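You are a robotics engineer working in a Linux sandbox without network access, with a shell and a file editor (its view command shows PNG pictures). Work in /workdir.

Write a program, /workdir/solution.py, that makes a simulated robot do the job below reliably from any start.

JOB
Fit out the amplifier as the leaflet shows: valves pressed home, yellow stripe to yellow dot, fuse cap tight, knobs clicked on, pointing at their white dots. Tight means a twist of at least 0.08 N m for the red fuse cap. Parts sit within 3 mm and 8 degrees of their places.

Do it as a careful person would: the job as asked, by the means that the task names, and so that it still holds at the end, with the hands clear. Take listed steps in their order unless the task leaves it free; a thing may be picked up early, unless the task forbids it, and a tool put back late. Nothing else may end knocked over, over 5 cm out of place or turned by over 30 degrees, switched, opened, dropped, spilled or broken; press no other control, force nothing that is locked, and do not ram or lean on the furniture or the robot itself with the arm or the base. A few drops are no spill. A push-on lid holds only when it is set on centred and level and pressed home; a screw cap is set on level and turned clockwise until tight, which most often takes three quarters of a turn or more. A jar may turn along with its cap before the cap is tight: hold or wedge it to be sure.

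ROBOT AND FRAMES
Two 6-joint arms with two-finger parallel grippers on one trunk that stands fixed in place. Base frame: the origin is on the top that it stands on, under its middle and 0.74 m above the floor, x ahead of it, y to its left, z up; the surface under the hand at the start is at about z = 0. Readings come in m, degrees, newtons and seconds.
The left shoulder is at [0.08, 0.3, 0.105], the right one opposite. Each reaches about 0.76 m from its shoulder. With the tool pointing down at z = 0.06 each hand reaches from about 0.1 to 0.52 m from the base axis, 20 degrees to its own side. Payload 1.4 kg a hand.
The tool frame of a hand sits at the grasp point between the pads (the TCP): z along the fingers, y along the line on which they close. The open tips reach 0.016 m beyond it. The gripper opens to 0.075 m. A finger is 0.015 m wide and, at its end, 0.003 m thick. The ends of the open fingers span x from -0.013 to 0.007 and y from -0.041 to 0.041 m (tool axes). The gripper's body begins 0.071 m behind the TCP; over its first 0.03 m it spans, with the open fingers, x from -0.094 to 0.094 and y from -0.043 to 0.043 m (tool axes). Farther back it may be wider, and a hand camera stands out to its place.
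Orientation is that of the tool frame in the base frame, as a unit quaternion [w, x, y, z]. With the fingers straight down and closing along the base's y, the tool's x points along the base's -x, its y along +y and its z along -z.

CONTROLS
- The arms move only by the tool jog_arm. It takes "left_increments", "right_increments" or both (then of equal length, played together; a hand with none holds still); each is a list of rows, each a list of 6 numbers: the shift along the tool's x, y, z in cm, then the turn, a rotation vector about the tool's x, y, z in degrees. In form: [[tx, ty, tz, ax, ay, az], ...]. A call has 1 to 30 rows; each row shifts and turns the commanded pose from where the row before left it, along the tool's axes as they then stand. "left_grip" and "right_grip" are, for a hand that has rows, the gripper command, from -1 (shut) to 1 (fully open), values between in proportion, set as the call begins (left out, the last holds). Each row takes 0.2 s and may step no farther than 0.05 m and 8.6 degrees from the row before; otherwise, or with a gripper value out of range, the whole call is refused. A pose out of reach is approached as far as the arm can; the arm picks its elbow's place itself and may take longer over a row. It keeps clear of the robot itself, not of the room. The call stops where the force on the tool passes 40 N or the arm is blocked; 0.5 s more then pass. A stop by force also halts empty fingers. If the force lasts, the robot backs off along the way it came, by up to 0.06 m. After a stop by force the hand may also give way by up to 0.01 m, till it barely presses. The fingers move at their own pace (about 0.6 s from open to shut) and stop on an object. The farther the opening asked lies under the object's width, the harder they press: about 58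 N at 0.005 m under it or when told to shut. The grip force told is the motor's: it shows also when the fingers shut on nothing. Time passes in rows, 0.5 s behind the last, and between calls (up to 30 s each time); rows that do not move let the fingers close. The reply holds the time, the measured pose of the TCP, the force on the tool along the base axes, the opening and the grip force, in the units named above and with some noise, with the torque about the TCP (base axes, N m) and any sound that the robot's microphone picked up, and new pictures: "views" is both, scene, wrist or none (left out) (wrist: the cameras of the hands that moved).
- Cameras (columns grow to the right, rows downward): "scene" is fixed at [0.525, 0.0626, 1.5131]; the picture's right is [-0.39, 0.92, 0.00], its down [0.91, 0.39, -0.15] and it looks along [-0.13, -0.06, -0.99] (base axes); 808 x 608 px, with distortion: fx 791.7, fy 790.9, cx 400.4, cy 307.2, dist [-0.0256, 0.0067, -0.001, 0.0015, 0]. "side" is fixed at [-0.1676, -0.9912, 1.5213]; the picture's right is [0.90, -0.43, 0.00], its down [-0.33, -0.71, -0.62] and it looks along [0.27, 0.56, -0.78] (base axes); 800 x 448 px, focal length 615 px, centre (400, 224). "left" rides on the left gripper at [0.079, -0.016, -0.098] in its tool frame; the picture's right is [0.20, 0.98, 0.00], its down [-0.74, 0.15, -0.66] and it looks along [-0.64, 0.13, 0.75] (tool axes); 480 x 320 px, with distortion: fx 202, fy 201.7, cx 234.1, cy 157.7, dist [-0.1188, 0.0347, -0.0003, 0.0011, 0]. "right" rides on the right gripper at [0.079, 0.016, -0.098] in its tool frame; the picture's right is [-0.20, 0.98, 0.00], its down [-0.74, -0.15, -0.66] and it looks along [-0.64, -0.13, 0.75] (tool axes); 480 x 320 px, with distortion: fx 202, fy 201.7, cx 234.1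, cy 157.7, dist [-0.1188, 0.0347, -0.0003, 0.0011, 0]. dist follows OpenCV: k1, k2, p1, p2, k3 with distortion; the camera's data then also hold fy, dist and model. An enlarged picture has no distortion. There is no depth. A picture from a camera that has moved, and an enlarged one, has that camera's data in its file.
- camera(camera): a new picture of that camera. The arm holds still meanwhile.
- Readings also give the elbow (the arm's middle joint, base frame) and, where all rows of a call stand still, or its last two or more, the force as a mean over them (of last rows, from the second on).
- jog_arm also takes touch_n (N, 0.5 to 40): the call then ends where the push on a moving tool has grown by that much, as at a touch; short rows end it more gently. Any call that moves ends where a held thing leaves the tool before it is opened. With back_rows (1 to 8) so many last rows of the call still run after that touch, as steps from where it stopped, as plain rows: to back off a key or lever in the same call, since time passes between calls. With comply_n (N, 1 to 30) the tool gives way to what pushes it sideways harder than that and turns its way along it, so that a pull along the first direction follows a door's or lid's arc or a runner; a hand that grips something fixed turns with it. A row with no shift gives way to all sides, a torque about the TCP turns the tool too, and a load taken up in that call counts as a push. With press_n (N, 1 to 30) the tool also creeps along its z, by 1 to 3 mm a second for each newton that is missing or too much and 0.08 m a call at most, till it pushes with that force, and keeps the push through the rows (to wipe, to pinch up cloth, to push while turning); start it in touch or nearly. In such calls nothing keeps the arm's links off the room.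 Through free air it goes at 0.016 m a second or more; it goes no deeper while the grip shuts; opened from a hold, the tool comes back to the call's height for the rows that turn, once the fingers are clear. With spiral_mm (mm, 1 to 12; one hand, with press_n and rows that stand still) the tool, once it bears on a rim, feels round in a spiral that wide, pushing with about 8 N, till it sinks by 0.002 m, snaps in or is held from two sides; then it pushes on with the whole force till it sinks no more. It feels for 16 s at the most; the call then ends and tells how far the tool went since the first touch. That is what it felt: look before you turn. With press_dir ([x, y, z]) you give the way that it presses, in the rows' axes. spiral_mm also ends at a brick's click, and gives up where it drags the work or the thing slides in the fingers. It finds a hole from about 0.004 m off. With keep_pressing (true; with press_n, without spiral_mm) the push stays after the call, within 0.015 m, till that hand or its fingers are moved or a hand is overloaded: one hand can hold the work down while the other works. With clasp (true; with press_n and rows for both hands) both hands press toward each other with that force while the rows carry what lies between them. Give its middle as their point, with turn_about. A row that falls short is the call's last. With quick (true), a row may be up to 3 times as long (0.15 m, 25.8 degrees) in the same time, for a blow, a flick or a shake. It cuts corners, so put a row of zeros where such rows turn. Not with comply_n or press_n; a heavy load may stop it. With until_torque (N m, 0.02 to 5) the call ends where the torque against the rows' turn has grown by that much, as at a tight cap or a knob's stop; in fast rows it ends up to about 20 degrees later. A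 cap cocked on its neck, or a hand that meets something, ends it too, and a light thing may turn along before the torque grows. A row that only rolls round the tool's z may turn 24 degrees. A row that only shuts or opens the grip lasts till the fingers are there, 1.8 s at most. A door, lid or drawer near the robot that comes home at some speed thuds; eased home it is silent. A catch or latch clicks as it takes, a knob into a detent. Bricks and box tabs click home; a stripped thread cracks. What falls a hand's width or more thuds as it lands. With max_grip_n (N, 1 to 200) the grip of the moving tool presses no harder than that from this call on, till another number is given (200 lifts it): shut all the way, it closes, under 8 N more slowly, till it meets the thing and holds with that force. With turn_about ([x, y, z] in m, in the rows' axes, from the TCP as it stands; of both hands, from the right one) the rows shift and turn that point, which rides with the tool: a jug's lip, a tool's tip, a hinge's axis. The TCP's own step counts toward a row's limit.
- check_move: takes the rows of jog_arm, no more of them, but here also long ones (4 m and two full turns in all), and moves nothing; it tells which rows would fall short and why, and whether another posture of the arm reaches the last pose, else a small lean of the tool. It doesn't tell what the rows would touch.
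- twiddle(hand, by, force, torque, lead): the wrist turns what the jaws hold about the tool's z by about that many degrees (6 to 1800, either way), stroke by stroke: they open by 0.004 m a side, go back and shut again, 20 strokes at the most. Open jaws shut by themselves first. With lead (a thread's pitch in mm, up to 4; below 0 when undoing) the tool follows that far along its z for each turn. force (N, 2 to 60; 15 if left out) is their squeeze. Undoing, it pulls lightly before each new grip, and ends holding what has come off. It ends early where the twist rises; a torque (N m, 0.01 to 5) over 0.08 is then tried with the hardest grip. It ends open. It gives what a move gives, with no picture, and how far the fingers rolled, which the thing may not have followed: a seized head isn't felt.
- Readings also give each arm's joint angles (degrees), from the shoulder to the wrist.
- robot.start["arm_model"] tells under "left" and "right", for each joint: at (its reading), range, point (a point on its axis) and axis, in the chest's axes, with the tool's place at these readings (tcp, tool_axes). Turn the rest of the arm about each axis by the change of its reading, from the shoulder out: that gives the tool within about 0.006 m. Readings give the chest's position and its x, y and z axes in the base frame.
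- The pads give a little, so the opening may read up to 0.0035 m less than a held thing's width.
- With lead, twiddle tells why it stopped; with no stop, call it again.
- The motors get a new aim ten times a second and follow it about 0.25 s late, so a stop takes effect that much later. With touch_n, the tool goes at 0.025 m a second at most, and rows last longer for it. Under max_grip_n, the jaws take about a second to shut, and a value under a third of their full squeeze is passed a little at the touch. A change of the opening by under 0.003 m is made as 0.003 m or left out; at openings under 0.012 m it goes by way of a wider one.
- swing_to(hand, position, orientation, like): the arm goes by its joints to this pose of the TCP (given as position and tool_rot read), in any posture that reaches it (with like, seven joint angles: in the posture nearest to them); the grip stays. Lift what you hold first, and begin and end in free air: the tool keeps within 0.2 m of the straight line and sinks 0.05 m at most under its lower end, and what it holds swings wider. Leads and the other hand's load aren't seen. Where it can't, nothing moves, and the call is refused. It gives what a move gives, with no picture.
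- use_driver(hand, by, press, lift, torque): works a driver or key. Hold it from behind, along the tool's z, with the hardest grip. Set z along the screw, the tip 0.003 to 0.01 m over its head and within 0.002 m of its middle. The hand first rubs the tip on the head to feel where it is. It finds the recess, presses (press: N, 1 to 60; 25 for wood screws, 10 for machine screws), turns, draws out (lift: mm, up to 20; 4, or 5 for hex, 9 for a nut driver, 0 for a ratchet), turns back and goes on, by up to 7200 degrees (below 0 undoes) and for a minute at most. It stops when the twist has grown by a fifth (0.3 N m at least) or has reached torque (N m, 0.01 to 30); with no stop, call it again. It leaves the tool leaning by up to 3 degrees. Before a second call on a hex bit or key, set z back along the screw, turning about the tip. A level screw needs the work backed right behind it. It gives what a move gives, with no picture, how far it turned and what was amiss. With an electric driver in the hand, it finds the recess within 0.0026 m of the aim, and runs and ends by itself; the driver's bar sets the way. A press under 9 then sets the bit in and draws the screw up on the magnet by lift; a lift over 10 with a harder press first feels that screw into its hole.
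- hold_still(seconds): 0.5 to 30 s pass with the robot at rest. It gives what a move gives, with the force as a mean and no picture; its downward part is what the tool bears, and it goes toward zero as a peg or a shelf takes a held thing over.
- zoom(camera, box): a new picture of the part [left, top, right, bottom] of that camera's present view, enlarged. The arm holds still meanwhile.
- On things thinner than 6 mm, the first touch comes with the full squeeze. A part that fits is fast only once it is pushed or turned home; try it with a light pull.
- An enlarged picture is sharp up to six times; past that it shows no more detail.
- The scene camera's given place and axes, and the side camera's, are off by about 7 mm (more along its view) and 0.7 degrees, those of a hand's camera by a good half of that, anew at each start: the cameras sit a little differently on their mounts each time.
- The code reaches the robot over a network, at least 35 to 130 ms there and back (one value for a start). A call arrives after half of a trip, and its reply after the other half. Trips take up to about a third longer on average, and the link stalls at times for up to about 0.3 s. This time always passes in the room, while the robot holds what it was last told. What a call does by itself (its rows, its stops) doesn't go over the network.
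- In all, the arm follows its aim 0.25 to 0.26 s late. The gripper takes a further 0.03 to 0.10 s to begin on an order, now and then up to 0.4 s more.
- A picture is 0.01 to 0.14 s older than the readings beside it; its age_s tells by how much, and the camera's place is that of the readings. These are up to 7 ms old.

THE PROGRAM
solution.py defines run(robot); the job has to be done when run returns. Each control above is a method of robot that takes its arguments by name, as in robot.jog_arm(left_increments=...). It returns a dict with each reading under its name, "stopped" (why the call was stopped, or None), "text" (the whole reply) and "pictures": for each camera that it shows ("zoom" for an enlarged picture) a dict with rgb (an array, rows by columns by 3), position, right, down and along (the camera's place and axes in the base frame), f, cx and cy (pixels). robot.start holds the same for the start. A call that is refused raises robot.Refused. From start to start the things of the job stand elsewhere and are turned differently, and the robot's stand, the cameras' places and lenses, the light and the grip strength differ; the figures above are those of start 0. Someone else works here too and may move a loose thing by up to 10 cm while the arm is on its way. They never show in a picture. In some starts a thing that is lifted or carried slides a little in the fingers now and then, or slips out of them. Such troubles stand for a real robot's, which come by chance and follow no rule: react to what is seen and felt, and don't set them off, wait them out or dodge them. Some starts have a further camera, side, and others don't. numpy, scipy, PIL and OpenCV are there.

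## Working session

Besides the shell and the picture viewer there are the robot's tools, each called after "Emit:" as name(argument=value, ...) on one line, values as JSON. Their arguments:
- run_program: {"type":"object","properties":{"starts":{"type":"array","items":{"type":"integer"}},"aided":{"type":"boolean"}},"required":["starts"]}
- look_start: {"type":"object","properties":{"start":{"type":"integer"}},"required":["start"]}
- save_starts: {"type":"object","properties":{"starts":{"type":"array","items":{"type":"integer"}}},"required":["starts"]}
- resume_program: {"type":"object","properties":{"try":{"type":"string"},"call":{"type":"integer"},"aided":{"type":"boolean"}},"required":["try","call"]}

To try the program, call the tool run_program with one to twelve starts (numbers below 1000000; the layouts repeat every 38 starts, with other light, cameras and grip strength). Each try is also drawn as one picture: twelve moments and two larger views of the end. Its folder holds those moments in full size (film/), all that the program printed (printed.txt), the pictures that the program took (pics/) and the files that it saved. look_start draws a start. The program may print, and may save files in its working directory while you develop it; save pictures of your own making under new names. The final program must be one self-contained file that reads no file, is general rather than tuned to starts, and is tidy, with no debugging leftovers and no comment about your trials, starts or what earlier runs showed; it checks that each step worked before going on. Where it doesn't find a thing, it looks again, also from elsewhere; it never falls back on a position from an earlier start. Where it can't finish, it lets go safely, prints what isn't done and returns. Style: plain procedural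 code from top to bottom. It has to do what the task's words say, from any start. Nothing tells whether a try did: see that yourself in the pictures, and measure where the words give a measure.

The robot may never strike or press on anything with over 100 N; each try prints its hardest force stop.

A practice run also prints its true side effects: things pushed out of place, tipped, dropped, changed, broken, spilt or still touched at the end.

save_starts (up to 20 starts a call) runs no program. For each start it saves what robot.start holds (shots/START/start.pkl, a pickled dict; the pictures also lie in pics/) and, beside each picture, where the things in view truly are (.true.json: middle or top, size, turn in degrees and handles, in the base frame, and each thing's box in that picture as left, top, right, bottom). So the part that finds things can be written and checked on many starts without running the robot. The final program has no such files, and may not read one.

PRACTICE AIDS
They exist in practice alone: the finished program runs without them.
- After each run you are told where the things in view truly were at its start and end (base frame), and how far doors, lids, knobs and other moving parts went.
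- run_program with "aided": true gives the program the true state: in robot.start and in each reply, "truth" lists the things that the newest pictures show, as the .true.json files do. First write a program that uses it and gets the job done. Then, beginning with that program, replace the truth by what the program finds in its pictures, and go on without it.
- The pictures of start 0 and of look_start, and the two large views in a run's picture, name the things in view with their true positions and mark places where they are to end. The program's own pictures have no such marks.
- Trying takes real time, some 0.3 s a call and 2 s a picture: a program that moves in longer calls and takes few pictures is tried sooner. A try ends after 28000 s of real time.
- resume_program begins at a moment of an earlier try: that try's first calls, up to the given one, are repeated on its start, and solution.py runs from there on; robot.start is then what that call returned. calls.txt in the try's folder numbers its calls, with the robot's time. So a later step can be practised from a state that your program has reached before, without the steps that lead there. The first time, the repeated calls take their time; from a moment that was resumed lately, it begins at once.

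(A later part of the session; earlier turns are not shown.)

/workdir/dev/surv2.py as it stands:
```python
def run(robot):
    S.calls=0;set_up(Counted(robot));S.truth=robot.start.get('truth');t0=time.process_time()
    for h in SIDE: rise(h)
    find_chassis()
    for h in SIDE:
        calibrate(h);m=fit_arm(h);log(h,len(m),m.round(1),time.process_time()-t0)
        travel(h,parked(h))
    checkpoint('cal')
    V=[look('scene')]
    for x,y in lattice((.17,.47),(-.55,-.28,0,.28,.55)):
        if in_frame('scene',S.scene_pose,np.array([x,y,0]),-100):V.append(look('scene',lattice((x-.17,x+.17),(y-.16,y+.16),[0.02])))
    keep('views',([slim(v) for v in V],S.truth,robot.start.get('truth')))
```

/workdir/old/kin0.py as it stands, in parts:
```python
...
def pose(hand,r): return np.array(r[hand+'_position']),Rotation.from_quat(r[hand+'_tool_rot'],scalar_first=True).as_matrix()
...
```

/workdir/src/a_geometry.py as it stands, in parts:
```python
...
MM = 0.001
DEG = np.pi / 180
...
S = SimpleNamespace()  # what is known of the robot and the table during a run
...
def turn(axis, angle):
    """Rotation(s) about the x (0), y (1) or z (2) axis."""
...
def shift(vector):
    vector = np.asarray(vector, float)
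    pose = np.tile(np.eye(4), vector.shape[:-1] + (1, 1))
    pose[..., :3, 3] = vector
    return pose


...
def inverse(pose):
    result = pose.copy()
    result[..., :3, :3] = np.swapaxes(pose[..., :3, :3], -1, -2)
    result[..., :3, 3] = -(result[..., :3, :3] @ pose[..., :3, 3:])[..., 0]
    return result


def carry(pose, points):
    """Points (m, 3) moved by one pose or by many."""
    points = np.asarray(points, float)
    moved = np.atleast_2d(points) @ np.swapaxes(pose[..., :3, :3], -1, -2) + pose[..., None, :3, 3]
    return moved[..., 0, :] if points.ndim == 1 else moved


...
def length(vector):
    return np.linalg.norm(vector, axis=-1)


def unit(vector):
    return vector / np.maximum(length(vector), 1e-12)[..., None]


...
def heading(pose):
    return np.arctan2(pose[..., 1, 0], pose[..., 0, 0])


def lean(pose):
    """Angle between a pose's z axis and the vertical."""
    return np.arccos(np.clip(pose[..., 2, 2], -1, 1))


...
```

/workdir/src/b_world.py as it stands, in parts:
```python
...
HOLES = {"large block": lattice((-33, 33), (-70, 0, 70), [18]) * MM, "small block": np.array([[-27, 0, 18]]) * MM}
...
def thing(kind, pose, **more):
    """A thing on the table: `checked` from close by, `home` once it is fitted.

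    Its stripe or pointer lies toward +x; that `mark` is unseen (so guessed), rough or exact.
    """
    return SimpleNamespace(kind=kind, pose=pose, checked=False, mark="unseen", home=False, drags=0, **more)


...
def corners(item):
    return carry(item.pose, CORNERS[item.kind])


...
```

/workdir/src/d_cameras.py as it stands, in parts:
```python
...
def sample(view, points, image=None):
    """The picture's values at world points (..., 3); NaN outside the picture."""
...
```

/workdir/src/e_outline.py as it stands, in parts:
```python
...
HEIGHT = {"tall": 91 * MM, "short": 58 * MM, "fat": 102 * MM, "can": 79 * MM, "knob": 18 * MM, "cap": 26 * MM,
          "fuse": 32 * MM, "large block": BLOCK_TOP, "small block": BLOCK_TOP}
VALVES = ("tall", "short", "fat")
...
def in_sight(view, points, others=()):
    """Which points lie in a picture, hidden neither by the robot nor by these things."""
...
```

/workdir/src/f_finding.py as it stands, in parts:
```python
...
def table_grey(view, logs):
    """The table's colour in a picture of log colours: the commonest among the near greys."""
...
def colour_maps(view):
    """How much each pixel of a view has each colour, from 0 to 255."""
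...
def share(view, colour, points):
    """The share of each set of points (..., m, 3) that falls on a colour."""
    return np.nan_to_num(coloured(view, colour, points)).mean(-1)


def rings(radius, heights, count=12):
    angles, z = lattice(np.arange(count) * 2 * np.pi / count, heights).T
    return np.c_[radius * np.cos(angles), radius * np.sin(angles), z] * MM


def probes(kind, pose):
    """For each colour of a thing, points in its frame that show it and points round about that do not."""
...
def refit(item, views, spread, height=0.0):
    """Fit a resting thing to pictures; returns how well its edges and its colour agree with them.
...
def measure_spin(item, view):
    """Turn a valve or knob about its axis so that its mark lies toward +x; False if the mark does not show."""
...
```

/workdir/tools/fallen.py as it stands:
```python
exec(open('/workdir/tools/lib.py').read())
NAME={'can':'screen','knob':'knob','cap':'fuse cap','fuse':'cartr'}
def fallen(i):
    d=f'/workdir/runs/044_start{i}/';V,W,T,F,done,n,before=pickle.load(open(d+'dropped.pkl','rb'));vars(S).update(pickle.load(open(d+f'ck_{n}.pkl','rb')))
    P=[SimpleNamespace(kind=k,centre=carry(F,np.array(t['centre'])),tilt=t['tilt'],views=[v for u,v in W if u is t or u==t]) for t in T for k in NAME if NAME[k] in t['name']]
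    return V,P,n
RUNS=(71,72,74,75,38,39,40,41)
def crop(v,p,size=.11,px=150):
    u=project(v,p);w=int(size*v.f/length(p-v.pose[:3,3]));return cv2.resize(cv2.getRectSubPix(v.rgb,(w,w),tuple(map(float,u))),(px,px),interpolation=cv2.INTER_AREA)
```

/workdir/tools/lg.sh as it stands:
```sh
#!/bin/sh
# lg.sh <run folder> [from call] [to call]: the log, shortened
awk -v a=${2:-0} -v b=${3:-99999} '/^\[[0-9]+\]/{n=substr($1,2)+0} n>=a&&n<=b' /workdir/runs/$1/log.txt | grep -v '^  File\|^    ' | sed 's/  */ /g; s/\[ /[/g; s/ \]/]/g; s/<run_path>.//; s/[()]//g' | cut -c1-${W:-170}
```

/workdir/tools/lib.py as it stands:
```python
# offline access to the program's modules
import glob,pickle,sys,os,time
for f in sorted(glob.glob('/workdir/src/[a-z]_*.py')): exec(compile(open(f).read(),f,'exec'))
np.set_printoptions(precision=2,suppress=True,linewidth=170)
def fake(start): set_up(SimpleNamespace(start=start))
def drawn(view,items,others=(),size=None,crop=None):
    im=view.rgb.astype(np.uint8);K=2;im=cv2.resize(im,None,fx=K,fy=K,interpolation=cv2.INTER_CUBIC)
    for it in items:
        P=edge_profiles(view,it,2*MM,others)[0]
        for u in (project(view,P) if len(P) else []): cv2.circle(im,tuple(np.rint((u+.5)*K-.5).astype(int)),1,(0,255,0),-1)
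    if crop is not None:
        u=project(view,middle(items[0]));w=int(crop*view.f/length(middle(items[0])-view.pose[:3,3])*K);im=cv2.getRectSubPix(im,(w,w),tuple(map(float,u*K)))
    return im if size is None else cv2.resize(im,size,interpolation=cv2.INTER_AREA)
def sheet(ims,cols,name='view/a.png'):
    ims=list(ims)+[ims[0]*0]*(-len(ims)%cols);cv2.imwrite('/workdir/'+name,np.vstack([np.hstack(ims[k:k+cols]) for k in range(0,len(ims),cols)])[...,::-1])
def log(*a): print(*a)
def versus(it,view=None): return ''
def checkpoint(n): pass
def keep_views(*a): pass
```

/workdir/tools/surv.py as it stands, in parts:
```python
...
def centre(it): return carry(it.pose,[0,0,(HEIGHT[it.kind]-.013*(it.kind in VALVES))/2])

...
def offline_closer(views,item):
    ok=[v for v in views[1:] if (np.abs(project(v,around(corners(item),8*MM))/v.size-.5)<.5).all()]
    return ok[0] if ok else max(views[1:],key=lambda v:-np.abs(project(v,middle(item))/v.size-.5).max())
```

```bash
cd /workdir; echo 83; tools/brief.sh 045_start83 0 560 | cut -c1-900; tools/brief.sh 045_start83 1040 1300; echo 79; tools/brief.sh 045_start79 320 420; echo 85;  tools/brief.sh 045_start85 480 620 | cut -c1-600; python3 tools/final.py "045_*"
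```

```text
83
 scan:s- i:ta4.68u i:ta2.60e i:ta2.64e i:sh2.60e i:ta1.69e i:fa1.57e i:kn1.69e i:kn1.70e i:sh2.67e i:ca1.78u i:ca1.65u i:fu1.66u i:ca1.64u i:kn1.67e
126 tall l c0.3 L0e g10/38 t204 r.53 h.68 >z66 g9 h.71 f-0.1 T1 s9 s9 OK.74 dz-0.6 sp0.
170 tall l c5.8 L92u g45/38 t282 r.65 h.61 >z18 g43 h.57/.58SLID hhanged >z18 g44 h.65 b.10 T1 i:ta2.48e
206 tall r c0.1 L0e g10/52 t343 r.67 h.69 >z66 g9 h.66 f0.1 T1 s9 s9 OK.67 dz0.5 sp0.
248 tall l c5.3 L91e g67/54 t415 r.67 h.71 >z18 g67 h.64 b.63 T1
274 tall l c0.6 L0e g20/52 t467 r.60 h.53/.57SLID >z66 g23 h.62 f4.6 h.60 T20
   330 SETBACK the tall valve does not go in scan:s- >z18 g23 h.60 b.45 T1
358 tall r c0.1 L0e g10/38 t640 r.18
   362 SETBACK the tall valve is not where it was
   370 gone tall 0.23 2.69 | err [-46. -24.3 23.] lean 0/92 spin 39 scan:s- i:ta2.67e
379 tall l c8.3 L92e g90/11 t685 r.69 h.70 >z19.1 L92 g90 h.71 i:ta2.60e
406 tall l c5.1 L92e g56/38 t737 r.64 h.74 >z18 g56 h.63 b.13 T1 i:ta1.65r
429 tall r c0.8 L0r g20/52 t780 r.70 h.65 >z18 g19 h.67 hhanged >z66 g19 h.65 f-0.1 T1 s9 s9
   471 !! jog_arm stopped in row 5 right hand: the force on the tool passed its limit at 40 N the readings are from after the stop; the c stop25 OK.72 dz-0.2 sp0.
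477 tall l c5.1 L92e g67/54 t863 r.71
   482 SETBACK the tall valve is not where it was scan:s- i:ta2.64e
494 tall l c5.1 L93e g56/38 t898 r.71 h.75 >z18 g55 h.75 b.66 T1
522 tall r c0.1 L0e g10/38 t941 r.64 h.73 >z66 g10 h.68 f-0.8 T1 s9 s9
 1160
   1044 screwed 0.66 [-0.6 0.1 -4.2] | err [-0.6 -1.8 -0.2] lean 0/0
1044 knob r c1.4 L0e g0/14 t1803 r.66 h.55 >z56 g0 h.31/.36SLID hhanged >z56 g41 h.50 f-10.8 f-10.8 f-11.3 h.46 T15 s9! OK.75 dz-0.8 sp-7.3 i:kn1.70e
   1102 again [0.5 0. -0.6 -0. -0. -7.7]
   1102 SETBACK the knob is not in its seat scan:s- i:kn1.77e
1110 knob r c0.9 L0e g0/14 t1935 r.76 h.63 >z56 g0 h.62
   1126 !! jog_arm None pop f-0. T1 s9 OK.76 dz-1.7 sp-0.
1144 knob r c1.4 L0e g0/14 t1972 r.69 h.59 >z56 g0 h.64 f-0.8 T1 s9 OK.74 dz-0.8 sp0.4
1179 knob r c5.1 L0e g0/14 t2014 r.71 h.58 >z56 g0 h.65 f-1.7 T1 s9 OK.72 dz-1.5 sp-0.
   1215 END t 2069.00 cpu 250.61 rss 259 {'jog_arm': 974, 2171, 'zoom': 223, 160, 'swing_to': 18, 16}
79
 h.69 >z19.1 L92 g105 h.68 i:ta2.57e
338 tall l c4.4 L90e g45/66 t608 r.56
   356 SETBACK something is in the fingers' way, 7 mm off scan:s- i:ta2.64e
368 tall l c5.4 L91e g67/54 t649 r.74 h.78 >z18 g68 h.76 b.28 T1 i:ta1.68e
399 tall l c0.1 L0e g0/38 t699 r.53 h.68 >z66 g1 h.60 f-1.2
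85
 r.54 h.57 >z32.2 L98 g105 h.57 i:fa2.58r
510 fat l c5.5 L96r g56/57 t904 r.40 h.51 >z18 g54 h.50 b.64 T1 i:fa1.56e
539 fat l c2.2 L0e g32/56 t954 r.29
   542 SETBACK the fat valve is not where it was scan:s- i:fa1.57e
552 fat l c3.2 L0e g45/57 t974 r.56 h.59 >z66 g44 h.56 f-0.1 T2 s9 k-18:2.7 s9 OK.62 dz1.8 sp0.
590 short r c1.2 L0e g32/38 t1042 r.71 h.65 >z66 g32 h.68
tall 48 off [0.49 1.25 1.76 2.24] tilt [29 19] spin [1. 2. 3. 3.]
fat 12 off [0.66 1.   1.12 1.18] tilt [6 6] spin [0. 1. 1. 1.]
short 23 off [0.14 0.84 1.06 1.22] tilt [20  3] spin [1.  1.8 2.  2. ]
can 22 off [0.99 1.22 1.37 1.52] tilt [22] spin 
cap 11 off [0.07 0.47 0.55 0.59] tilt [11] spin 
knob 33 off [0.21 0.59 0.68 1.04] tilt [33] spin [0. 1. 2. 2.]
```

```bash
cd /workdir; W=170 tools/lg.sh 045_start77 516 700 | grep -E "spin|inspect|===|put" | head -48; grep -n "inspect tall" runs/045_start77/log.txt | head -5 | cut -c1-150; tools/brief.sh 045_start86 880 1300 | cut -c1-500 | head -12
```

```text
[516] === leg tall left cost 0.2 at [32. 41.4 6.3] lean 0 rough tilt 10 h 66 open 43 t 906
[521] reach tall left 0.64 [-0.5 -0.5 -0.] | err [-3.1 -0.3 -0.] lean 0/0 spin 6
[533] hold 0.50 0.61 apart 2 SLID moved [1.8 -1. 17.7] [0.1 -1.4 0.] w 27.2 | err [-3.4 -0. 0.1] lean 1/0 spin 9
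[533] spin rough 1.0, 0.1, -58
[533] put tall [319.4 413.2 18.] lean 0 tilt 9
[535] hold 0.68 0.53 apart 0 moved [0.1 -0. -0.] [-0.3 0. 0.1] w 27.2 | err [-3.3 0.3 0.7] lean 0/1 spin 9
[535] spin rough 1.0, 0.07, -61
[544] inspect tall 1 [0.54, 0.35, 0.33] 0.54 rough 1.0, 0.12, -45 | err [-2.4 0.5 -0.] lean 0/0 spin 10
[544] === leg tall left cost 0.0 at [32.1 41.4 6.3] lean 0 rough tilt 0 h 38 open 43 t 958
[547] reach tall left 0.58 [-0.3 -0.1 -0.] | err [-2.8 0.3 -0.] lean 0/0 spin 10
[563] hold 0.70 0.47 apart 0 moved [0.8 -1.3 -0.] [-0.2 -0.5 0.] w 27.2 | err [-3.1 -0.1 0.4] lean 1/1 spin 10
[563] spin rough 1.0, 0.08, -76
[563] put tall [319.3 413.7 18.] lean 0 tilt 1
[565] hold 0.68 0.44 apart 0 moved [0.8 -1.4 -0.] [-0.1 -0.5 0.] w 27.2 | err [-3.6 0.5 0.7] lean 0/1 spin 10
[565] spin rough 1.0, 0.09, -75
[580] inspect tall 1 [0.66, 0.37, 0.33] 0.66 rough 1.0, 0.22, -26 | err [-2.7 -0.1 -0.] lean 0/0 spin 10
[580] === leg tall left cost 0.0 at [31.7 41.2 6.3] lean 0 rough tilt 0 h 38 open 43 t 1003
[583] reach tall left 0.61 [-0.3 0.4 -0.] | err [-3. 0.3 -0.] lean 0/0 spin 10
[592] hold 0.72 0.61 apart 0 moved [0.5 -1.2 0.] [-0.3 -0.8 0.] w 27.4 | err [-3.2 1.1 0.1] lean 1/0 spin 11
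[592] spin rough 1.0, 0.08, -66
[592] put tall [319.1 414.2 18.] lean 0 tilt 1
[594] hold 0.72 0.60 apart 0 moved [0.6 -1.3 0.] [-0.3 -0.7 0.] w 27.4 | err [-3.2 0.2 -0.1] lean 0/0 spin 9
[594] spin rough 1.0, 0.08, -66
[606] inspect tall 1 [0.66, 0.36, 0.32] 0.66 rough 1.0, 0.18, -14 | err [-2.5 0. -0.] lean 0/0 spin 10
[606] === leg tall left cost 0.0 at [32.1 41.2 6.3] lean 0 rough tilt 0 h 38 open 43 t 1037
[609] reach tall left 0.60 [0.1 0. -0.] | err [-2.5 0. -0.] lean 0/0 spin 10
[621] hold 0.70 0.63 apart 0 moved [0.6 -1.5 0.] [-0.1 -0.5 -0.] w 27.2 | err [-2.9 0.2 0.4] lean 1/0 spin 9
[621] spin rough 1.0, 0.08, -56
[621] put tall [319.5 413.7 18.] lean 0 tilt 0
[623] hold 0.68 0.46 apart 0 moved [0.6 -1.4 0.] [-0.2 -0.4 -0.] w 27.2 | err [-3. 0.5 0.2] lean 0/1 spin 9
[623] spin rough 1.0, 0.08, -56
[632] inspect tall 1 [0.62, 0.37, 0.33] 0.62 rough 1.0, 0.17, -13 | err [-3.2 0.3 -0.] lean 0/0 spin 9
[632] === leg tall left cost 0.0 at [31.7 41.2 6.3] lean 0 rough tilt 0 h 38 open 43 t 1070
[635] reach tall left 0.59 [-0.2 -0.1 0.] | err [-3.4 0.2 -0.] lean 0/0 spin 9
[648] hold 0.71 0.54 apart 0 moved [0. -1.1 0.] [-0.4 -0.5 0.] w 27.4 | err [-3.6 0.1 0.4] lean 1/1 spin 10
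[648] spin rough 1.0, 0.08, -46
[648] put tall [319.7 413.9 18.] lean 0 tilt 1
[650] hold 0.70 0.44 apart 0 moved [0. -1.2 0.] [-0.2 -0.4 -0.] w 27.4 | err [-3. 0.5 0.1] lean 0/1 spin 9
[650] spin rough 1.0, 0.08, -47
[660] inspect tall 1 [0.66, 0.39, 0.33] 0.66 rough 1.0, 0.18, -17 | err [-2.8 0.1 -0.] lean 0/0 spin 10
[660] === leg tall left cost 0.0 at [32.1 41.4 6.3] lean 0 rough tilt 0 h 38 open 43 t 1104
[663] reach tall left 0.62 [-0.6 0.4 -0.] | err [-3.4 0.5 -0.] lean 0/0 spin 10
[674] hold 0.70 0.55 apart 0 moved [-0.7 -1.5 0.] [0. -1. -0.] w 27.4 | err [-4. 1.6 0.4] lean 1/1 spin 10
[674] spin rough 1.0, 0.09, -45
[674] put tall [319.7 413.5 18.] lean 0 tilt 1
[676] hold 0.68 0.52 apart 0 moved [-0.6 -1.4 0.] [0.1 -0.9 -0.] w 27.4 | err [-2.5 -0.1 0.] lean 0/1 spin 10
[676] spin exact 1.0, 0.32, -12
[676] put tall [335.5 307.7 66.] lean 0 tilt 1
7:[93] inspect tall 2 [(0.55)] 0.55 unseen ((0.03), (0.04), 88) | err [-3.6 -0.4 -0.9] lean 93/92
8:[99] inspect tall 3 [(0.37)] 0.37 exact ((1.0), (0.71), 0) | err [-5.2  0.4  0.9] lean 90/92
10:[104] inspect tall 2 [(0.64)] 0.64 exact ((0.0), (-0.23), 0) | err [-5.2 -0.7  0.5] lean 91/92
11:[108] inspect tall 2 [(0.7), (0.37), (0.33)] 0.70 rough ((1.0), (0.14), -89) | err [-2.6  0.2 -0. ] lean 0/0 spin 6
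30:[177] inspect tall 2 [(0.16), (0.12), (0.15)] 0.16 unseen ((0.0), (-0.48), 0) | err [  96.7 -458.1    0. ] lean 0/0 spin -164
 i:sh2.13u scan:s- i:sh4.70u
903 DRAG short left cost 5.0 at [14.5 31.2 1.5] [45.9 -14. 0.] [-0.5 -0. -0.9] 21.00 r.71 dragged [45.9 -14. 0.] [39.6 -14.5 -13.1] [-0.2, -0.4, 0.4] i:sh2.14u scan:s- i:sh2.69r
940 DRAG short left cost 5.2 at [14.5 30.7 1.6] [47.9 3.7 0.] [-0.4 -0.3 -0.9] 24.00 r.71 dragged [47.9 3.7 0.] [39.6 0.3 -10.1] [-1.1, -0.1, -0.5] i:sh2.13u scan:s- i:sh2.70e
980 DRAG short left cost 5.2 at [15.7 30.4 1.2] [40.6 -25.7 0.] [-0.4 -0. -0.9] 21.00 r.70 dragged [40.6 -25.7 0.] [42.2 -26. -3.4] [-1.4, 0.6, 3.7] i:sh2.68e
1005 short l c8.4 L97e g90/11 t1938 r.67 h.70 >z21.2 L97 g89 h.69 i:sh2.65e
1032 short l c5.2 L96e g56/41 t2001 r.73 h.56 >z18 g57 h.53 b.58 T1 i:sh1.70e
1065 short l c0.1 L0e g0/38 t2050 r.67 h.74 >z66 g1 h.76 f0.3 T1 s9 s9 OK.73 dz1.1 sp0.
1102 can r c0.4 L0u g20/67 t2114 r.67 h.69 >z52 g20 h.76 T2 OK.72 dz1.1
1139 can r c0.4 L0u g20/67 t2165 r.63 h.62 >z52 g20 h.77 T2 OK.76 dz0.5
1166 fuse r c1.5 L0u g10/32 t2198 r.73 h.43 >z56 g10 h.44 T1 OK.81 dz1.5
1190 cap r c0.1 L0u g10/21 t2228 r.69 h.78 >z67 g9 h.76 f-2.8 T1 OK.76 dz1.1 r.67
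   1229 stroke right 70 tilt 0.00
```

```bash
cd /workdir; W=190 tools/lg.sh 045_start83 274 300; W=190 tools/lg.sh 045_start83 1044 1102 | grep -v tap; cat tools/ov.py
```

```text
[274] === leg tall left cost 0.6 at [31.2 12.1 6.3] lean 0 exact tilt 20 h 52 open 43 t 467
[278] reach tall left 0.60 [1.5 1. 0.] | err [1.6 0.7 0.] lean 0/0 spin 1
[289] hold 0.53 0.57 apart 6 SLID moved [-7.8 2.3 6.1] [-1.5 -3. -0.6] w 28.4 | err [0.8 -0.8 7.5] lean 3/1 spin -4
[289] spin exact 1.0, 0.1, 1
[289] put tall [283.5 -124.7 66.] lean 0 tilt 23
[292] resync left [0.2 0.6 -1. 0.5 -0.7 -0.2] [-0.1 0.2 -0.4 0.2 -0.3 -0.2]
[293] hold 0.62 0.56 apart 0 moved [0.1 -1.1 -0.] [0.4 -1.2 0.2] w 27.4 | err [1.2 0. 6.9] lean 2/3 spin -4
[293] spin exact 1.0, 0.09, -2
[300] felt [-0.8 -1.7 4.6] [2.4, -0.3, 7.5]
[300] change [0. 0. -5.1] -0.99
[1044] screwed 0.66 [-0.6 0.1 -4.2] | err [-0.6 -1.8 -0.2] lean 0/0
[1044] === leg knob right cost 1.4 at [31.1 -52.2 0.9] lean 0 exact tilt 0 h 14 open 38 t 1803
[1046] resync right [0.6 0.8 -0.9 0.6 -0.1 0.4] [0. 0.4 -0.5 0.3 -0.1 -0.]
[1048] reach knob right 0.66 [-0.8 -0. -0.] | err [-1. -1.3 -0.] lean 0/0 spin 0
[1059] hold 0.55 0.39 apart 0 moved [0.6 0.6 0.] [-0.1 0.1 -0.] w 23.0 | err [-2.3 -2.8 -0.4] lean 1/0 spin 1
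[1059] spin exact 1.85, 0.54, -1
[1059] put knob [332.7 -190.9 56.] lean 0 tilt 0
[1061] hold 0.31 0.36 apart 6 SLID moved [-11.2 0.2 0.6] [0.1 -41.4 0.] w 23.0 | err [-0.3 -6. -3.3] lean 42/0
[1061] spin exact 0.12, 0.74, 10
[1061] hold changed
[1061] put knob [332.7 -190.9 56.] lean 0 tilt 41
[1063] hold 0.50 0.41 apart 0 moved [0.1 -0. -0.1] [-0. -0.4 -0.] w 23.0 | err [-0.5 -3.7 -5.4] lean 1/41 spin -0
[1063] spin exact 1.76, 0.74, 3
[1065] felt [-2.2 -4.2 -10.8] [-1.0, -0.5, 2.0]
[1066] felt [-1.1 -2.6 -10.8] [0.4, -1.0, 3.4]
[1067] felt [-0.5 -1.9 -11.3] [0.9, -1.2, 4.3]
[1067] change [0. -0. 10.8] -0.99
[1069] hold 0.46 0.41 apart 0 moved [0.4 0.2 0.4] [-0. -0.2 0.] w 23.0 | err [-0.2 -1.8 4.6] lean 1/42 spin 1
[1069] spin exact 1.59, 0.74, -6
[1092] sink -3 0 [0.1 -0.8 5.1] [-3.3, -7.6, 6.2] 
[1093] sink 0 9 [-0.2 -1.5 2.4] [-2.2, -7.2, 14.8] snap
[1095] relaxed 20 True [0.3 -2.2 4.1] [-0.1 -1.6 0.1]
[1099] seated 0.75 [-0. 0.7 -0.8 0. -0. -7.3] 1.25, 0.72, -7 | err [-0.7 -0.5 -0.8] lean 0/0 spin -0
[1101] resync right [0.9 0.2 -0.8 0.5 -0.6 0.7] [-0.2 0.1 -0.2 0.2 -0. 0.1]
[1102] inspect knob 1 [0.7] 0.70 exact 1.48, 0.45, -8 | err [-0. -0. -0.6] lean 0/0 spin -1
[1102] again [0.5 0. -0.6 -0. -0. -7.7]
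[1102] SETBACK the knob is not in its seat
# ov.py <run folder> calls...: draw the fits that were saved at these calls
exec(open('/workdir/tools/lib.py').read());ims=[]
for c in sys.argv[2:]:
    v,kind,pose,others,_=pickle.load(open(f'runs/{sys.argv[1]}/v/{c}.pkl','rb'))
    im=drawn(v,[thing(kind,pose)],[thing(*o) for o in others],(450,300));cv2.putText(im,c+' '+kind,(3,15),0,.5,(255,255,0),2);ims.append(im)
sheet(ims,min(4,len(ims)))
```

```bash
cd /workdir; export OMP_NUM_THREADS=1 OPENBLAS_NUM_THREADS=1; W=190 tools/lg.sh 045_start83 300 330 | head -12; python3 - <<'E'
exec(open('/workdir/tools/lib.py').read());ims=[]
for run,c in [('83',1059),('83',1061),('83',1063),('83',1099),('83',278),('83',289),('83',293),('83',302),('77',544),('77',580),('77',563),('77',676)]:
    try: v,kind,pose,others,T=pickle.load(open(f'runs/045_start{run}/v/{c}.pkl','rb'))
    except Exception as e: print(c,'none');continue
    im=drawn(v,[thing(kind,pose)],[thing(*o) for o in others],(450,300));cv2.putText(im,f'{run} {c} '+kind,(3,15),0,.5,(255,255,0),2);ims.append(im)
    if kind=='knob': print(c,[(t['centre'],t['tilt'],t['yaw']) for t in T if 'knob' in t['name']])
sheet(ims,4)
E
```

```text
[300] felt [-0.8 -1.7 4.6] [2.4, -0.3, 7.5]
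[300] change [0. 0. -5.1] -0.99
[302] hold 0.60 0.56 apart 0 moved [0.1 0.7 0.] [-0.8 0. -0.4] w 27.4 | err [1.5 0.5 1.9] lean 2/5 spin -4
[302] spin exact 1.0, 0.09, 2
[310] tap 13 [0. 0.] [-1.6 -0.3 12.6] [-1.7, 1.6, 2.9]
[311] tap 13 [0.5 0.] [0.5 -0.1 12.8] [0.3, 0.3, 4.8]
[312] tap 13 [0. 1.5] [-0.6 1.3 12.8] [-0.6, 1.7, 2.5]
[313] tap 13 [0.5 -1.5] [1.2 -1.5 12.7] [-0.3, 0.7, 4.5]
[314] tap 13 [1.5 1.] [0.7 0.3 12.6] [-1.0, 2.3, 3.5]
[315] tap 13 [-1. -2.] [0.2 -1.8 12.9] [0.0, 0.5, 3.9]
[316] tap 13 [1.5 2.] [-0.4 2. 12.6] [-0.6, 1.2, 4.3]
[317] tap 13 [2. 1.5] [0.8 0.9 12.7] [1.9, -1.2, 6.2]
1059 [([0.241, -0.328, 0.009], 0, 30.0), ([0.18, -0.314, 0.009], 0, 162.0), ([0.313, -0.521, 0.029], 0, 114.0)]
1061 [([0.241, -0.328, 0.009], 0, 30.0), ([0.18, -0.314, 0.009], 0, 162.0), ([0.332, -0.195, 0.085], 0, -2.0)]
1063 [([0.241, -0.328, 0.009], 0, 30.0), ([0.18, -0.314, 0.009], 0, 162.0), ([0.333, -0.191, 0.091], 41, -2.0)]
1099 [([0.241, -0.328, 0.009], 0, 30.0), ([0.18, -0.314, 0.009], 0, 162.0), ([0.333, -0.193, 0.065], 0, -9.0)]
```

View /workdir/view/a.png

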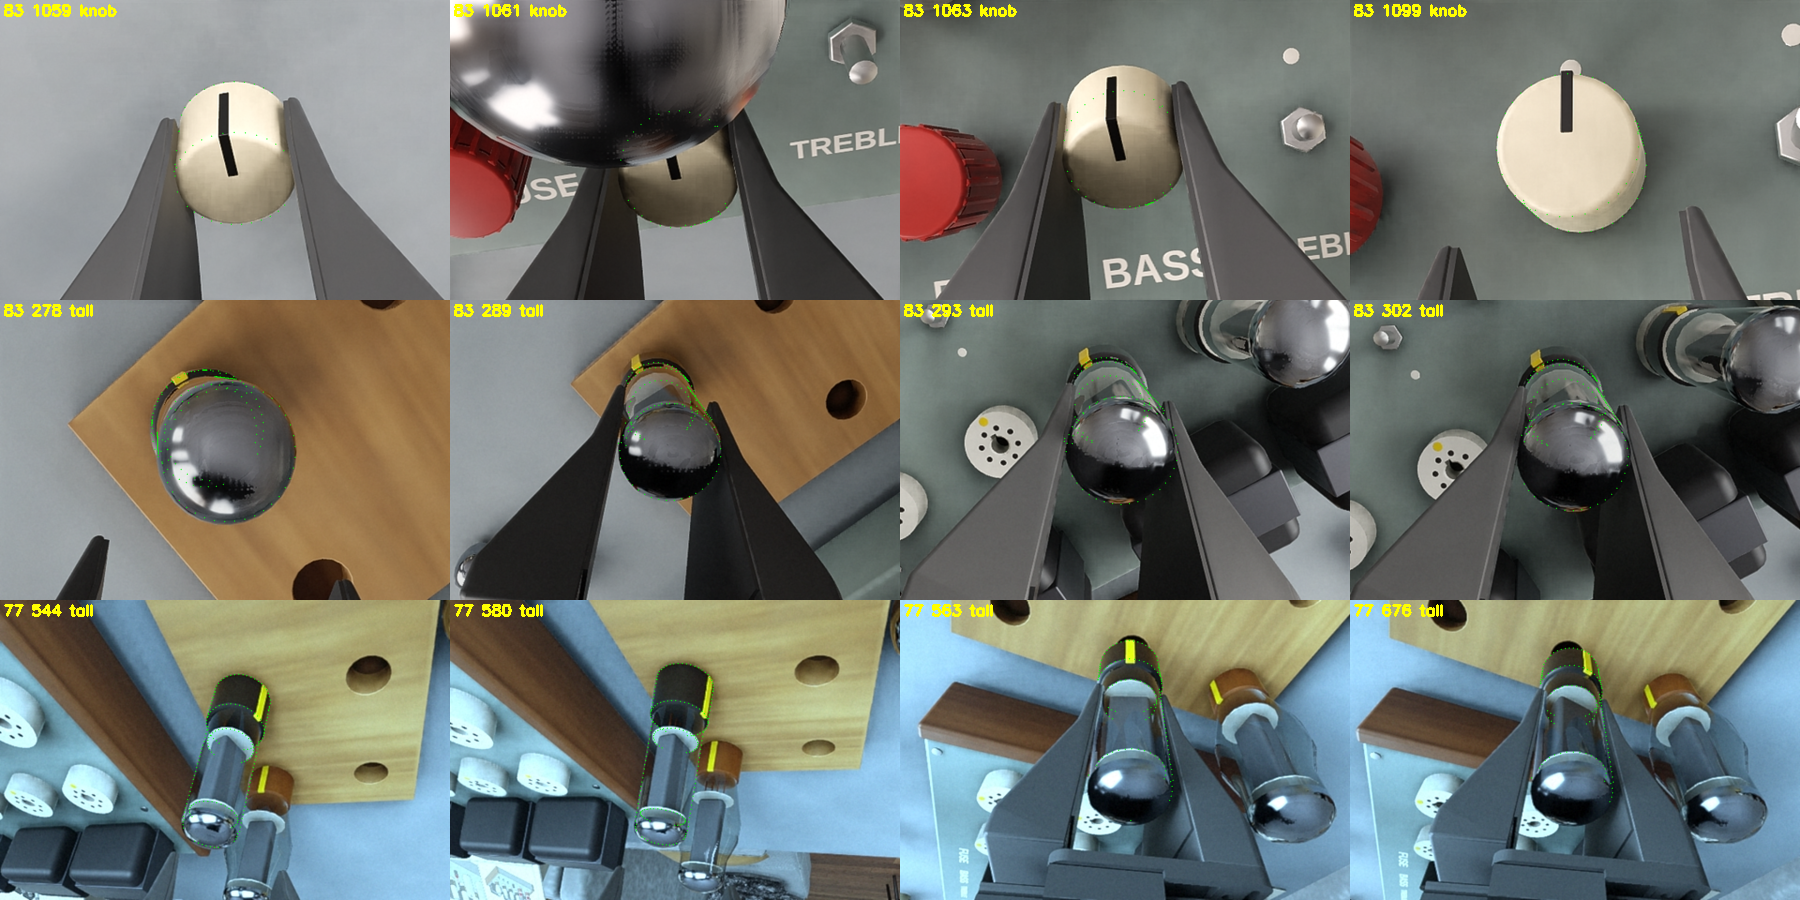

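```bash
cd /workdir; export OMP_NUM_THREADS=1 OPENBLAS_NUM_THREADS=1; cp -r src old/src_045; cat tools/ed.py; ls runs/04[2345]_*/scan_*.pkl | wc -l; du -sh runs; df -h . | tail -1
cat > tools/t_block.py <<'E'
# block finding on all saved scans: prints scores of the true and the flipped small block
exec(open('/workdir/tools/lib.py').read());exec(open('/workdir/tools/surv.py').read());import re
def scans(pattern):
    for d in sorted(glob.glob('/workdir/runs/'+pattern)):
        cks=sorted(glob.glob(d+'/ck_*.pkl'),key=lambda f:int(re.findall(r'\d+',f)[-1]))
        if len(cks)<2: continue
        later=pickle.load(open(cks[1],'rb'))
        for f in sorted(glob.glob(d+'/scan_*.pkl'),key=lambda f:int(re.findall(r'\d+',f)[-1])):
            if int(re.findall(r'\d+',f)[-1])>int(re.findall(r'\d+',cks[1])[-1]): break
            vars(S).update(pickle.load(open(cks[0],'rb')));V=pickle.load(open(f,'rb'))[0]
            yield f[14:],V,later['things']
if __name__=='__main__':
  for name,V,things in scans('04[2345]_*'):
    true=[t for t in things if t.kind=='small block']
    if not true: continue
    b=true[0]
    if in_sight(V[0],corners(b)).mean()<.9: continue
    v=offline_closer(V,b) if len(V)>1 else V[0]
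    if not in_sight(v,corners(b)).all(): v=V[0]
    hole=HOLES[b.kind]+np.vstack([rings(r,[0]) for r in (3,6,8.5)]);out=[]
    for p in (b.pose,b.pose@turn(2,np.pi)):
        t=thing(b.kind,p);s=refit(t,[v],3*MM);top=np.log(sample(v,carry(t.pose,probes(b.kind,p)[0][1]))+12)
        out+=[s,share(v,'wood',carry(t.pose,hole)),np.nanmean(np.minimum(length(np.log(sample(v,carry(t.pose,hole))+12)-np.nanmedian(top,0)),1))]
    print(name,v.camera,np.array(out))
E
timeout 550 python3 tools/t_block.py 2>&1 | tail -70
```

```text
import glob
def sub(old,new):
    hits=[f for f in glob.glob('/workdir/src/[a-z]_*.py') if old in open(f).read()]
    assert len(hits)==1 and open(hits[0]).read().count(old)==1,(hits,old[:80])
    s=open(hits[0]).read();open(hits[0],'w').write(s.replace(old,new))
def redef(name,new):
    import re
    for f in glob.glob('/workdir/src/[a-z]_*.py'):
        s=open(f).read();m=re.search(r'^def %s\(.*?(?=^\S|\Z)'%name,s,re.S|re.M) if ('def %s('%name) in s else None
        if m:
            m=re.compile(r'^def %s\(.*?\n(?=\n\n\S|\Z)'%name,re.S|re.M).search(s)
            open(f,'w').write(s[:m.start()]+(new.strip('\n')+'\n' if new else '')+s[m.end()+(0 if new else 2):]);return
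    raise KeyError(name)
383
29G	runs
/dev/vda        252G   31G   51G  38% /
042_start43/scan_131.pkl scene [0.73 0.19 0.98 0.47 0.94 0.28]
042_start48/scan_97.pkl scene [0.58 0.   0.75 0.47 0.97 0.23]
042_start50/scan_123.pkl scene [0.73 0.25 0.99 0.49 1.   0.28]
042_start51/scan_97.pkl scene [0.75 0.23 0.99 0.5  0.93 0.38]
042_start51/scan_165.pkl right [0.61 0.7  0.85 0.43 0.98 0.33]
042_start51/scan_168.pkl right [0.6  0.55 0.91 0.44 0.96 0.34]
042_start51/scan_200.pkl left [0.29 0.37 0.43 0.31 0.92 0.3 ]
042_start51/scan_204.pkl left [0.53 0.67 0.83 0.37 0.99 0.27]
042_start52/scan_94.pkl scene [0.61 0.   0.74 0.52 0.97 0.3 ]
042_start53/scan_122.pkl scene [0.74 0.12 0.96 0.5  0.94 0.4 ]
042_start54/scan_104.pkl scene [0.59 0.   0.9  0.49 0.91 0.28]
042_start56/scan_99.pkl scene [0.74 0.09 1.   0.49 0.93 0.21]
042_start60/scan_99.pkl scene [0.57 0.   0.73 0.49 0.93 0.26]
042_start67/scan_87.pkl scene [0.78 0.2  0.99 0.52 0.93 0.26]
042_start69/scan_90.pkl scene [0.57 0.01 0.67 0.46 0.9  0.22]
043_start50/scan_121.pkl scene [0.73 0.25 0.99 0.49 1.   0.28]
043_start53/scan_124.pkl scene [0.74 0.12 0.96 0.49 0.95 0.41]
043_start53/scan_396.pkl left [0.59 0.13 0.97 0.46 0.97 0.38]
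043_start53/scan_591.pkl left [0.27 0.   0.19 0.21 0.42 0.54]
043_start54/scan_101.pkl scene [0.59 0.   0.9  0.49 0.91 0.3 ]
043_start62/scan_82.pkl scene [0.72 0.12 1.   0.46 0.95 0.31]
043_start63/scan_90.pkl scene [0.62 0.04 1.   0.47 0.94 0.23]
043_start64/scan_124.pkl scene [0.69 0.22 1.   0.44 0.99 0.26]
043_start65/scan_112.pkl scene [0.72 0.11 1.   0.49 1.   0.24]
043_start66/scan_96.pkl scene [0.73 0.26 0.98 0.47 0.94 0.3 ]
043_start66/scan_180.pkl left [0.67 0.76 0.92 0.44 0.98 0.22]
043_start66/scan_200.pkl right [0.65 0.19 0.99 0.45 0.86 0.25]
043_start67/scan_90.pkl scene [0.77 0.19 0.99 0.52 0.93 0.27]
043_start70/scan_124.pkl scene [0.77 0.07 1.   0.51 0.95 0.26]
043_start73/scan_126.pkl scene [0.74 0.16 1.   0.52 0.83 0.23]
044_start38/scan_89.pkl scene [0.59 0.01 0.91 0.5  0.93 0.23]
044_start39/scan_85.pkl scene [0.72 0.24 0.99 0.49 0.97 0.28]
044_start40/scan_89.pkl scene [0.83 0.19 1.   0.55 0.99 0.26]
044_start41/scan_86.pkl scene [0.79 0.09 1.   0.49 0.99 0.29]
044_start71/scan_87.pkl scene [0.57 0.01 0.79 0.49 0.98 0.25]
044_start72/scan_84.pkl scene [0.77 0.12 0.98 0.53 0.91 0.27]
044_start74/scan_87.pkl scene [0.77 0.05 1.   0.5  0.98 0.27]
044_start75/scan_86.pkl scene [0.78 0.21 0.98 0.49 0.96 0.27]
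045_start76/scan_86.pkl scene [0.56 0.   0.82 0.46 0.91 0.21]
045_start77/scan_89.pkl scene [0.74 0.22 1.   0.49 0.98 0.3 ]
045_start77/scan_171.pkl left [0.43 0.8  0.97 0.3  0.67 0.2 ]
045_start77/scan_256.pkl left [0.75 0.22 1.   0.52 0.99 0.24]
045_start77/scan_287.pkl left [0.53 0.77 0.99 0.33 0.87 0.24]
045_start77/scan_490.pkl left [0.61 0.45 1.   0.46 0.5  0.28]
045_start78/scan_97.pkl scene [0.52 0.93 0.24 0.75 0.25 0.99]
045_start78/scan_225.pkl left [0.44 1.   0.2  0.68 0.82 0.96]
045_start78/scan_299.pkl left [0.46 1.   0.24 0.65 0.68 0.98]
045_start78/scan_331.pkl left [0.37 1.   0.22 0.61 0.81 0.95]
045_start79/scan_86.pkl scene [0.79 0.12 1.   0.51 0.98 0.29]
045_start80/scan_90.pkl scene [0.8  0.14 1.   0.52 0.99 0.28]
045_start81/scan_96.pkl scene [0.7  0.11 1.   0.44 1.   0.27]
045_start82/scan_88.pkl scene [0.69 0.23 0.96 0.42 0.99 0.26]
045_start83/scan_81.pkl scene [0.75 0.13 1.   0.54 0.9  0.26]
045_start84/scan_85.pkl scene [0.59 0.   0.74 0.49 0.97 0.24]
045_start85/scan_87.pkl scene [0.55 0.03 0.82 0.45 0.93 0.27]
045_start86/scan_81.pkl scene [0.57 0.02 0.74 0.49 0.93 0.23]
045_start87/scan_83.pkl scene [0.68 0.18 1.   0.46 1.   0.27]
```

```bash
cd /workdir; export OMP_NUM_THREADS=1 OPENBLAS_NUM_THREADS=1; cat > /tmp/a.py <<'E'
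exec(open('/workdir/tools/fallen.py').read())
rows={'can':[],'fuse':[]}
for i in RUNS:
    V,P,n=fallen(i);v=V[0];m=colour_maps(v);b=S.before
    def logs(w):
        l=np.log(cv2.GaussianBlur(np.float32(w.rgb),(0,0),.6)+12);return l-table_grey(w,l)
    diff=np.uint8(np.clip(length(logs(v)-logs(b))/.4,0,1)*255)
    for p in P:
        if p.kind in rows and p.tilt>10 and p.centre[2]>-.01:
            sz=.16 if p.kind=='can' else .08
            col=[crop(v,p.centre,sz,100)]
            for im in (m['glassy'],m['spot'],255-m['table'],diff):
                col.append(crop(SimpleNamespace(**(vars(v)|{'rgb':cv2.cvtColor(im,cv2.COLOR_GRAY2RGB)})),p.centre,sz,100))
            rows[p.kind].append(np.vstack(col));print(i,p.kind,p.centre*1000,p.tilt)
sheet(rows['can']+rows['fuse'],11)
E
python3 /tmp/a.py
```

```text
71 can [ 354.22 -267.68   19.  ] 90
71 can [230.26 -39.19  19.  ] 90
71 fuse [ 472.25 -275.18   21.  ] 90
72 can [182.18 189.53  19.  ] 90
72 can [ 355.25 -103.26   19.  ] 89
72 fuse [ 471.34 -116.44    3.  ] 90
74 can [ 389.65 -334.39   19.  ] 90
74 can [186.64 -72.84  19.  ] 89
74 fuse [ 322.02 -154.87    3.  ] 90
75 can [294.24 -76.54  78.  ] 79
75 fuse [ 356.21 -152.57   55.  ] 90
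38 can [ 425.12 -381.13   19.  ] 90
38 can [656.04  60.03  19.  ] 90
38 fuse [ 401.97 -149.33    3.  ] 90
39 can [310.61 136.22  85.  ] 90
39 can [169.44  16.59  20.  ] 90
39 fuse [290.57 132.42  55.  ] 90
40 can [ 373.09 -366.66   19.  ] 90
40 fuse [ 410.6  -238.52    3.  ] 90
41 can [478.68 -68.89  19.  ] 90
41 can [ 157.08 -141.66   19.  ] 90
41 fuse [ 506.42 -203.74    3.  ] 90
```

View /workdir/view/a.png

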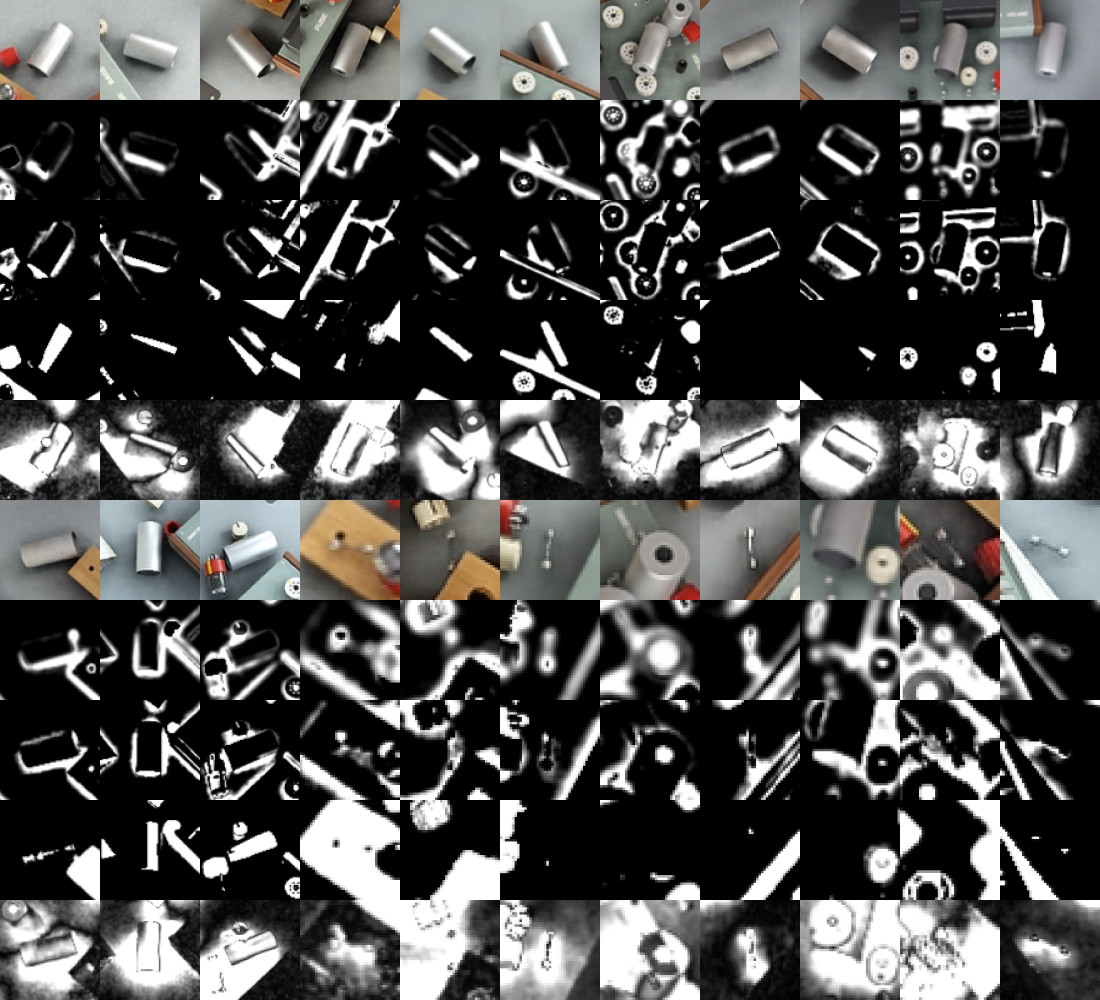

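```bash
cd /workdir; export OMP_NUM_THREADS=1 OPENBLAS_NUM_THREADS=1; cat > tools/t_spin.py <<'E'
# spin error of measure_spin on saved views of upright valves: t_spin.py out.pkl
exec(open('/workdir/tools/lib.py').read());import re
TN={'tall':'tall v','fat':'fat v','short':'short v'};R=[]
for d in sorted(glob.glob('/workdir/runs/04[35]_*')):
    cks=sorted(glob.glob(d+'/ck_*.pkl'),key=lambda f:int(re.findall(r'\d+',f)[-1]))
    vars(S).update(pickle.load(open(cks[0],'rb')))
    if not hasattr(S,'true_chassis'): continue
    c=S.true_chassis;F=S.chassis.pose@inverse(shift([*c['centre'][:2],0])@turn(2,c['yaw']*DEG))
    for f in sorted(glob.glob(d+'/v/*.pkl')):
        v,kind,pose,others,T=pickle.load(open(f,'rb'))
        if kind not in VALVES or lean(pose)>.1 or not T or v.camera=='scene': continue
        it=thing(kind,pose);mine=carry(pose,[0,0,(HEIGHT[kind]-.013)/2]);T=[t for t in T if TN[kind] in t['name'] and length(carry(F,np.array(t['centre']))-mine)<.012 and t['tilt']<6]
        if not T: continue
        S.things=[thing(*o) for o in others if o[0]!='clutter'];it.pose=pose@turn(2,heading(F)+(T[0]['yaw']-90)*DEG-heading(pose))
        sq=it.pose[:3,0]@unit(v.pose[:3,3]-carry(it.pose,[.016,0,.011]));b=it.pose;measure_spin(it,v)
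        R.append((f[14:],it.mark,heading(inverse(b)@it.pose)/DEG,sq,it.profile))
pickle.dump(R,open(sys.argv[1],'wb'))
for m in ('exact','rough','unseen'):
    e=np.abs([r[2] for r in R if r[1]==m]);print(m,len(e),np.percentile(e,[50,90,99]),'>10:',(e>10).sum(),'>25:',(e>25).sum(),'square>.35:',sum(r[3]>.35 for r in R if r[1]==m))
print([(r[0],r[1],round(r[2])) for r in R if abs(r[2])>25][:30])
E
timeout 550 python3 tools/t_spin.py /tmp/spin0.pkl
```

```text
exact 443 [0.64 2.21 6.81] >10: 1 >25: 1 square>.35: 387
rough 232 [  2.83  36.64 100.34] >10: 53 >25: 29 square>.35: 23
unseen 380 [0. 0. 0.] >10: 0 >25: 0 square>.35: 18
[('043_start53/v/905.pkl', 'exact', 37), ('043_start54/v/207.pkl', 'rough', 25), ('043_start62/v/322.pkl', 'rough', 27), ('045_start77/v/108.pkl', 'rough', -84), ('045_start77/v/1124.pkl', 'rough', 144), ('045_start77/v/521.pkl', 'rough', -54), ('045_start77/v/533.pkl', 'rough', -48), ('045_start77/v/535.pkl', 'rough', -52), ('045_start77/v/563.pkl', 'rough', -66), ('045_start77/v/565.pkl', 'rough', -66), ('045_start77/v/592.pkl', 'rough', -55), ('045_start77/v/594.pkl', 'rough', -56), ('045_start77/v/621.pkl', 'rough', -47), ('045_start77/v/623.pkl', 'rough', -47), ('045_start77/v/648.pkl', 'rough', -36), ('045_start77/v/650.pkl', 'rough', -37), ('045_start77/v/674.pkl', 'rough', -34), ('045_start77/v/730.pkl', 'rough', 105), ('045_start77/v/733.pkl', 'rough', 89), ('045_start77/v/744.pkl', 'rough', -49), ('045_start77/v/746.pkl', 'rough', -47), ('045_start77/v/760.pkl', 'rough', -62), ('045_start77/v/776.pkl', 'rough', -75), ('045_start77/v/778.pkl', 'rough', 59), ('045_start77/v/790.pkl', 'rough', 124), ('045_start77/v/793.pkl', 'rough', -55), ('045_start77/v/805.pkl', 'rough', 59), ('045_start77/v/807.pkl', 'rough', 60), ('045_start77/v/837.pkl',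 'rough', 57), ('045_start79/v/386.pkl', 'rough', 29)]
```

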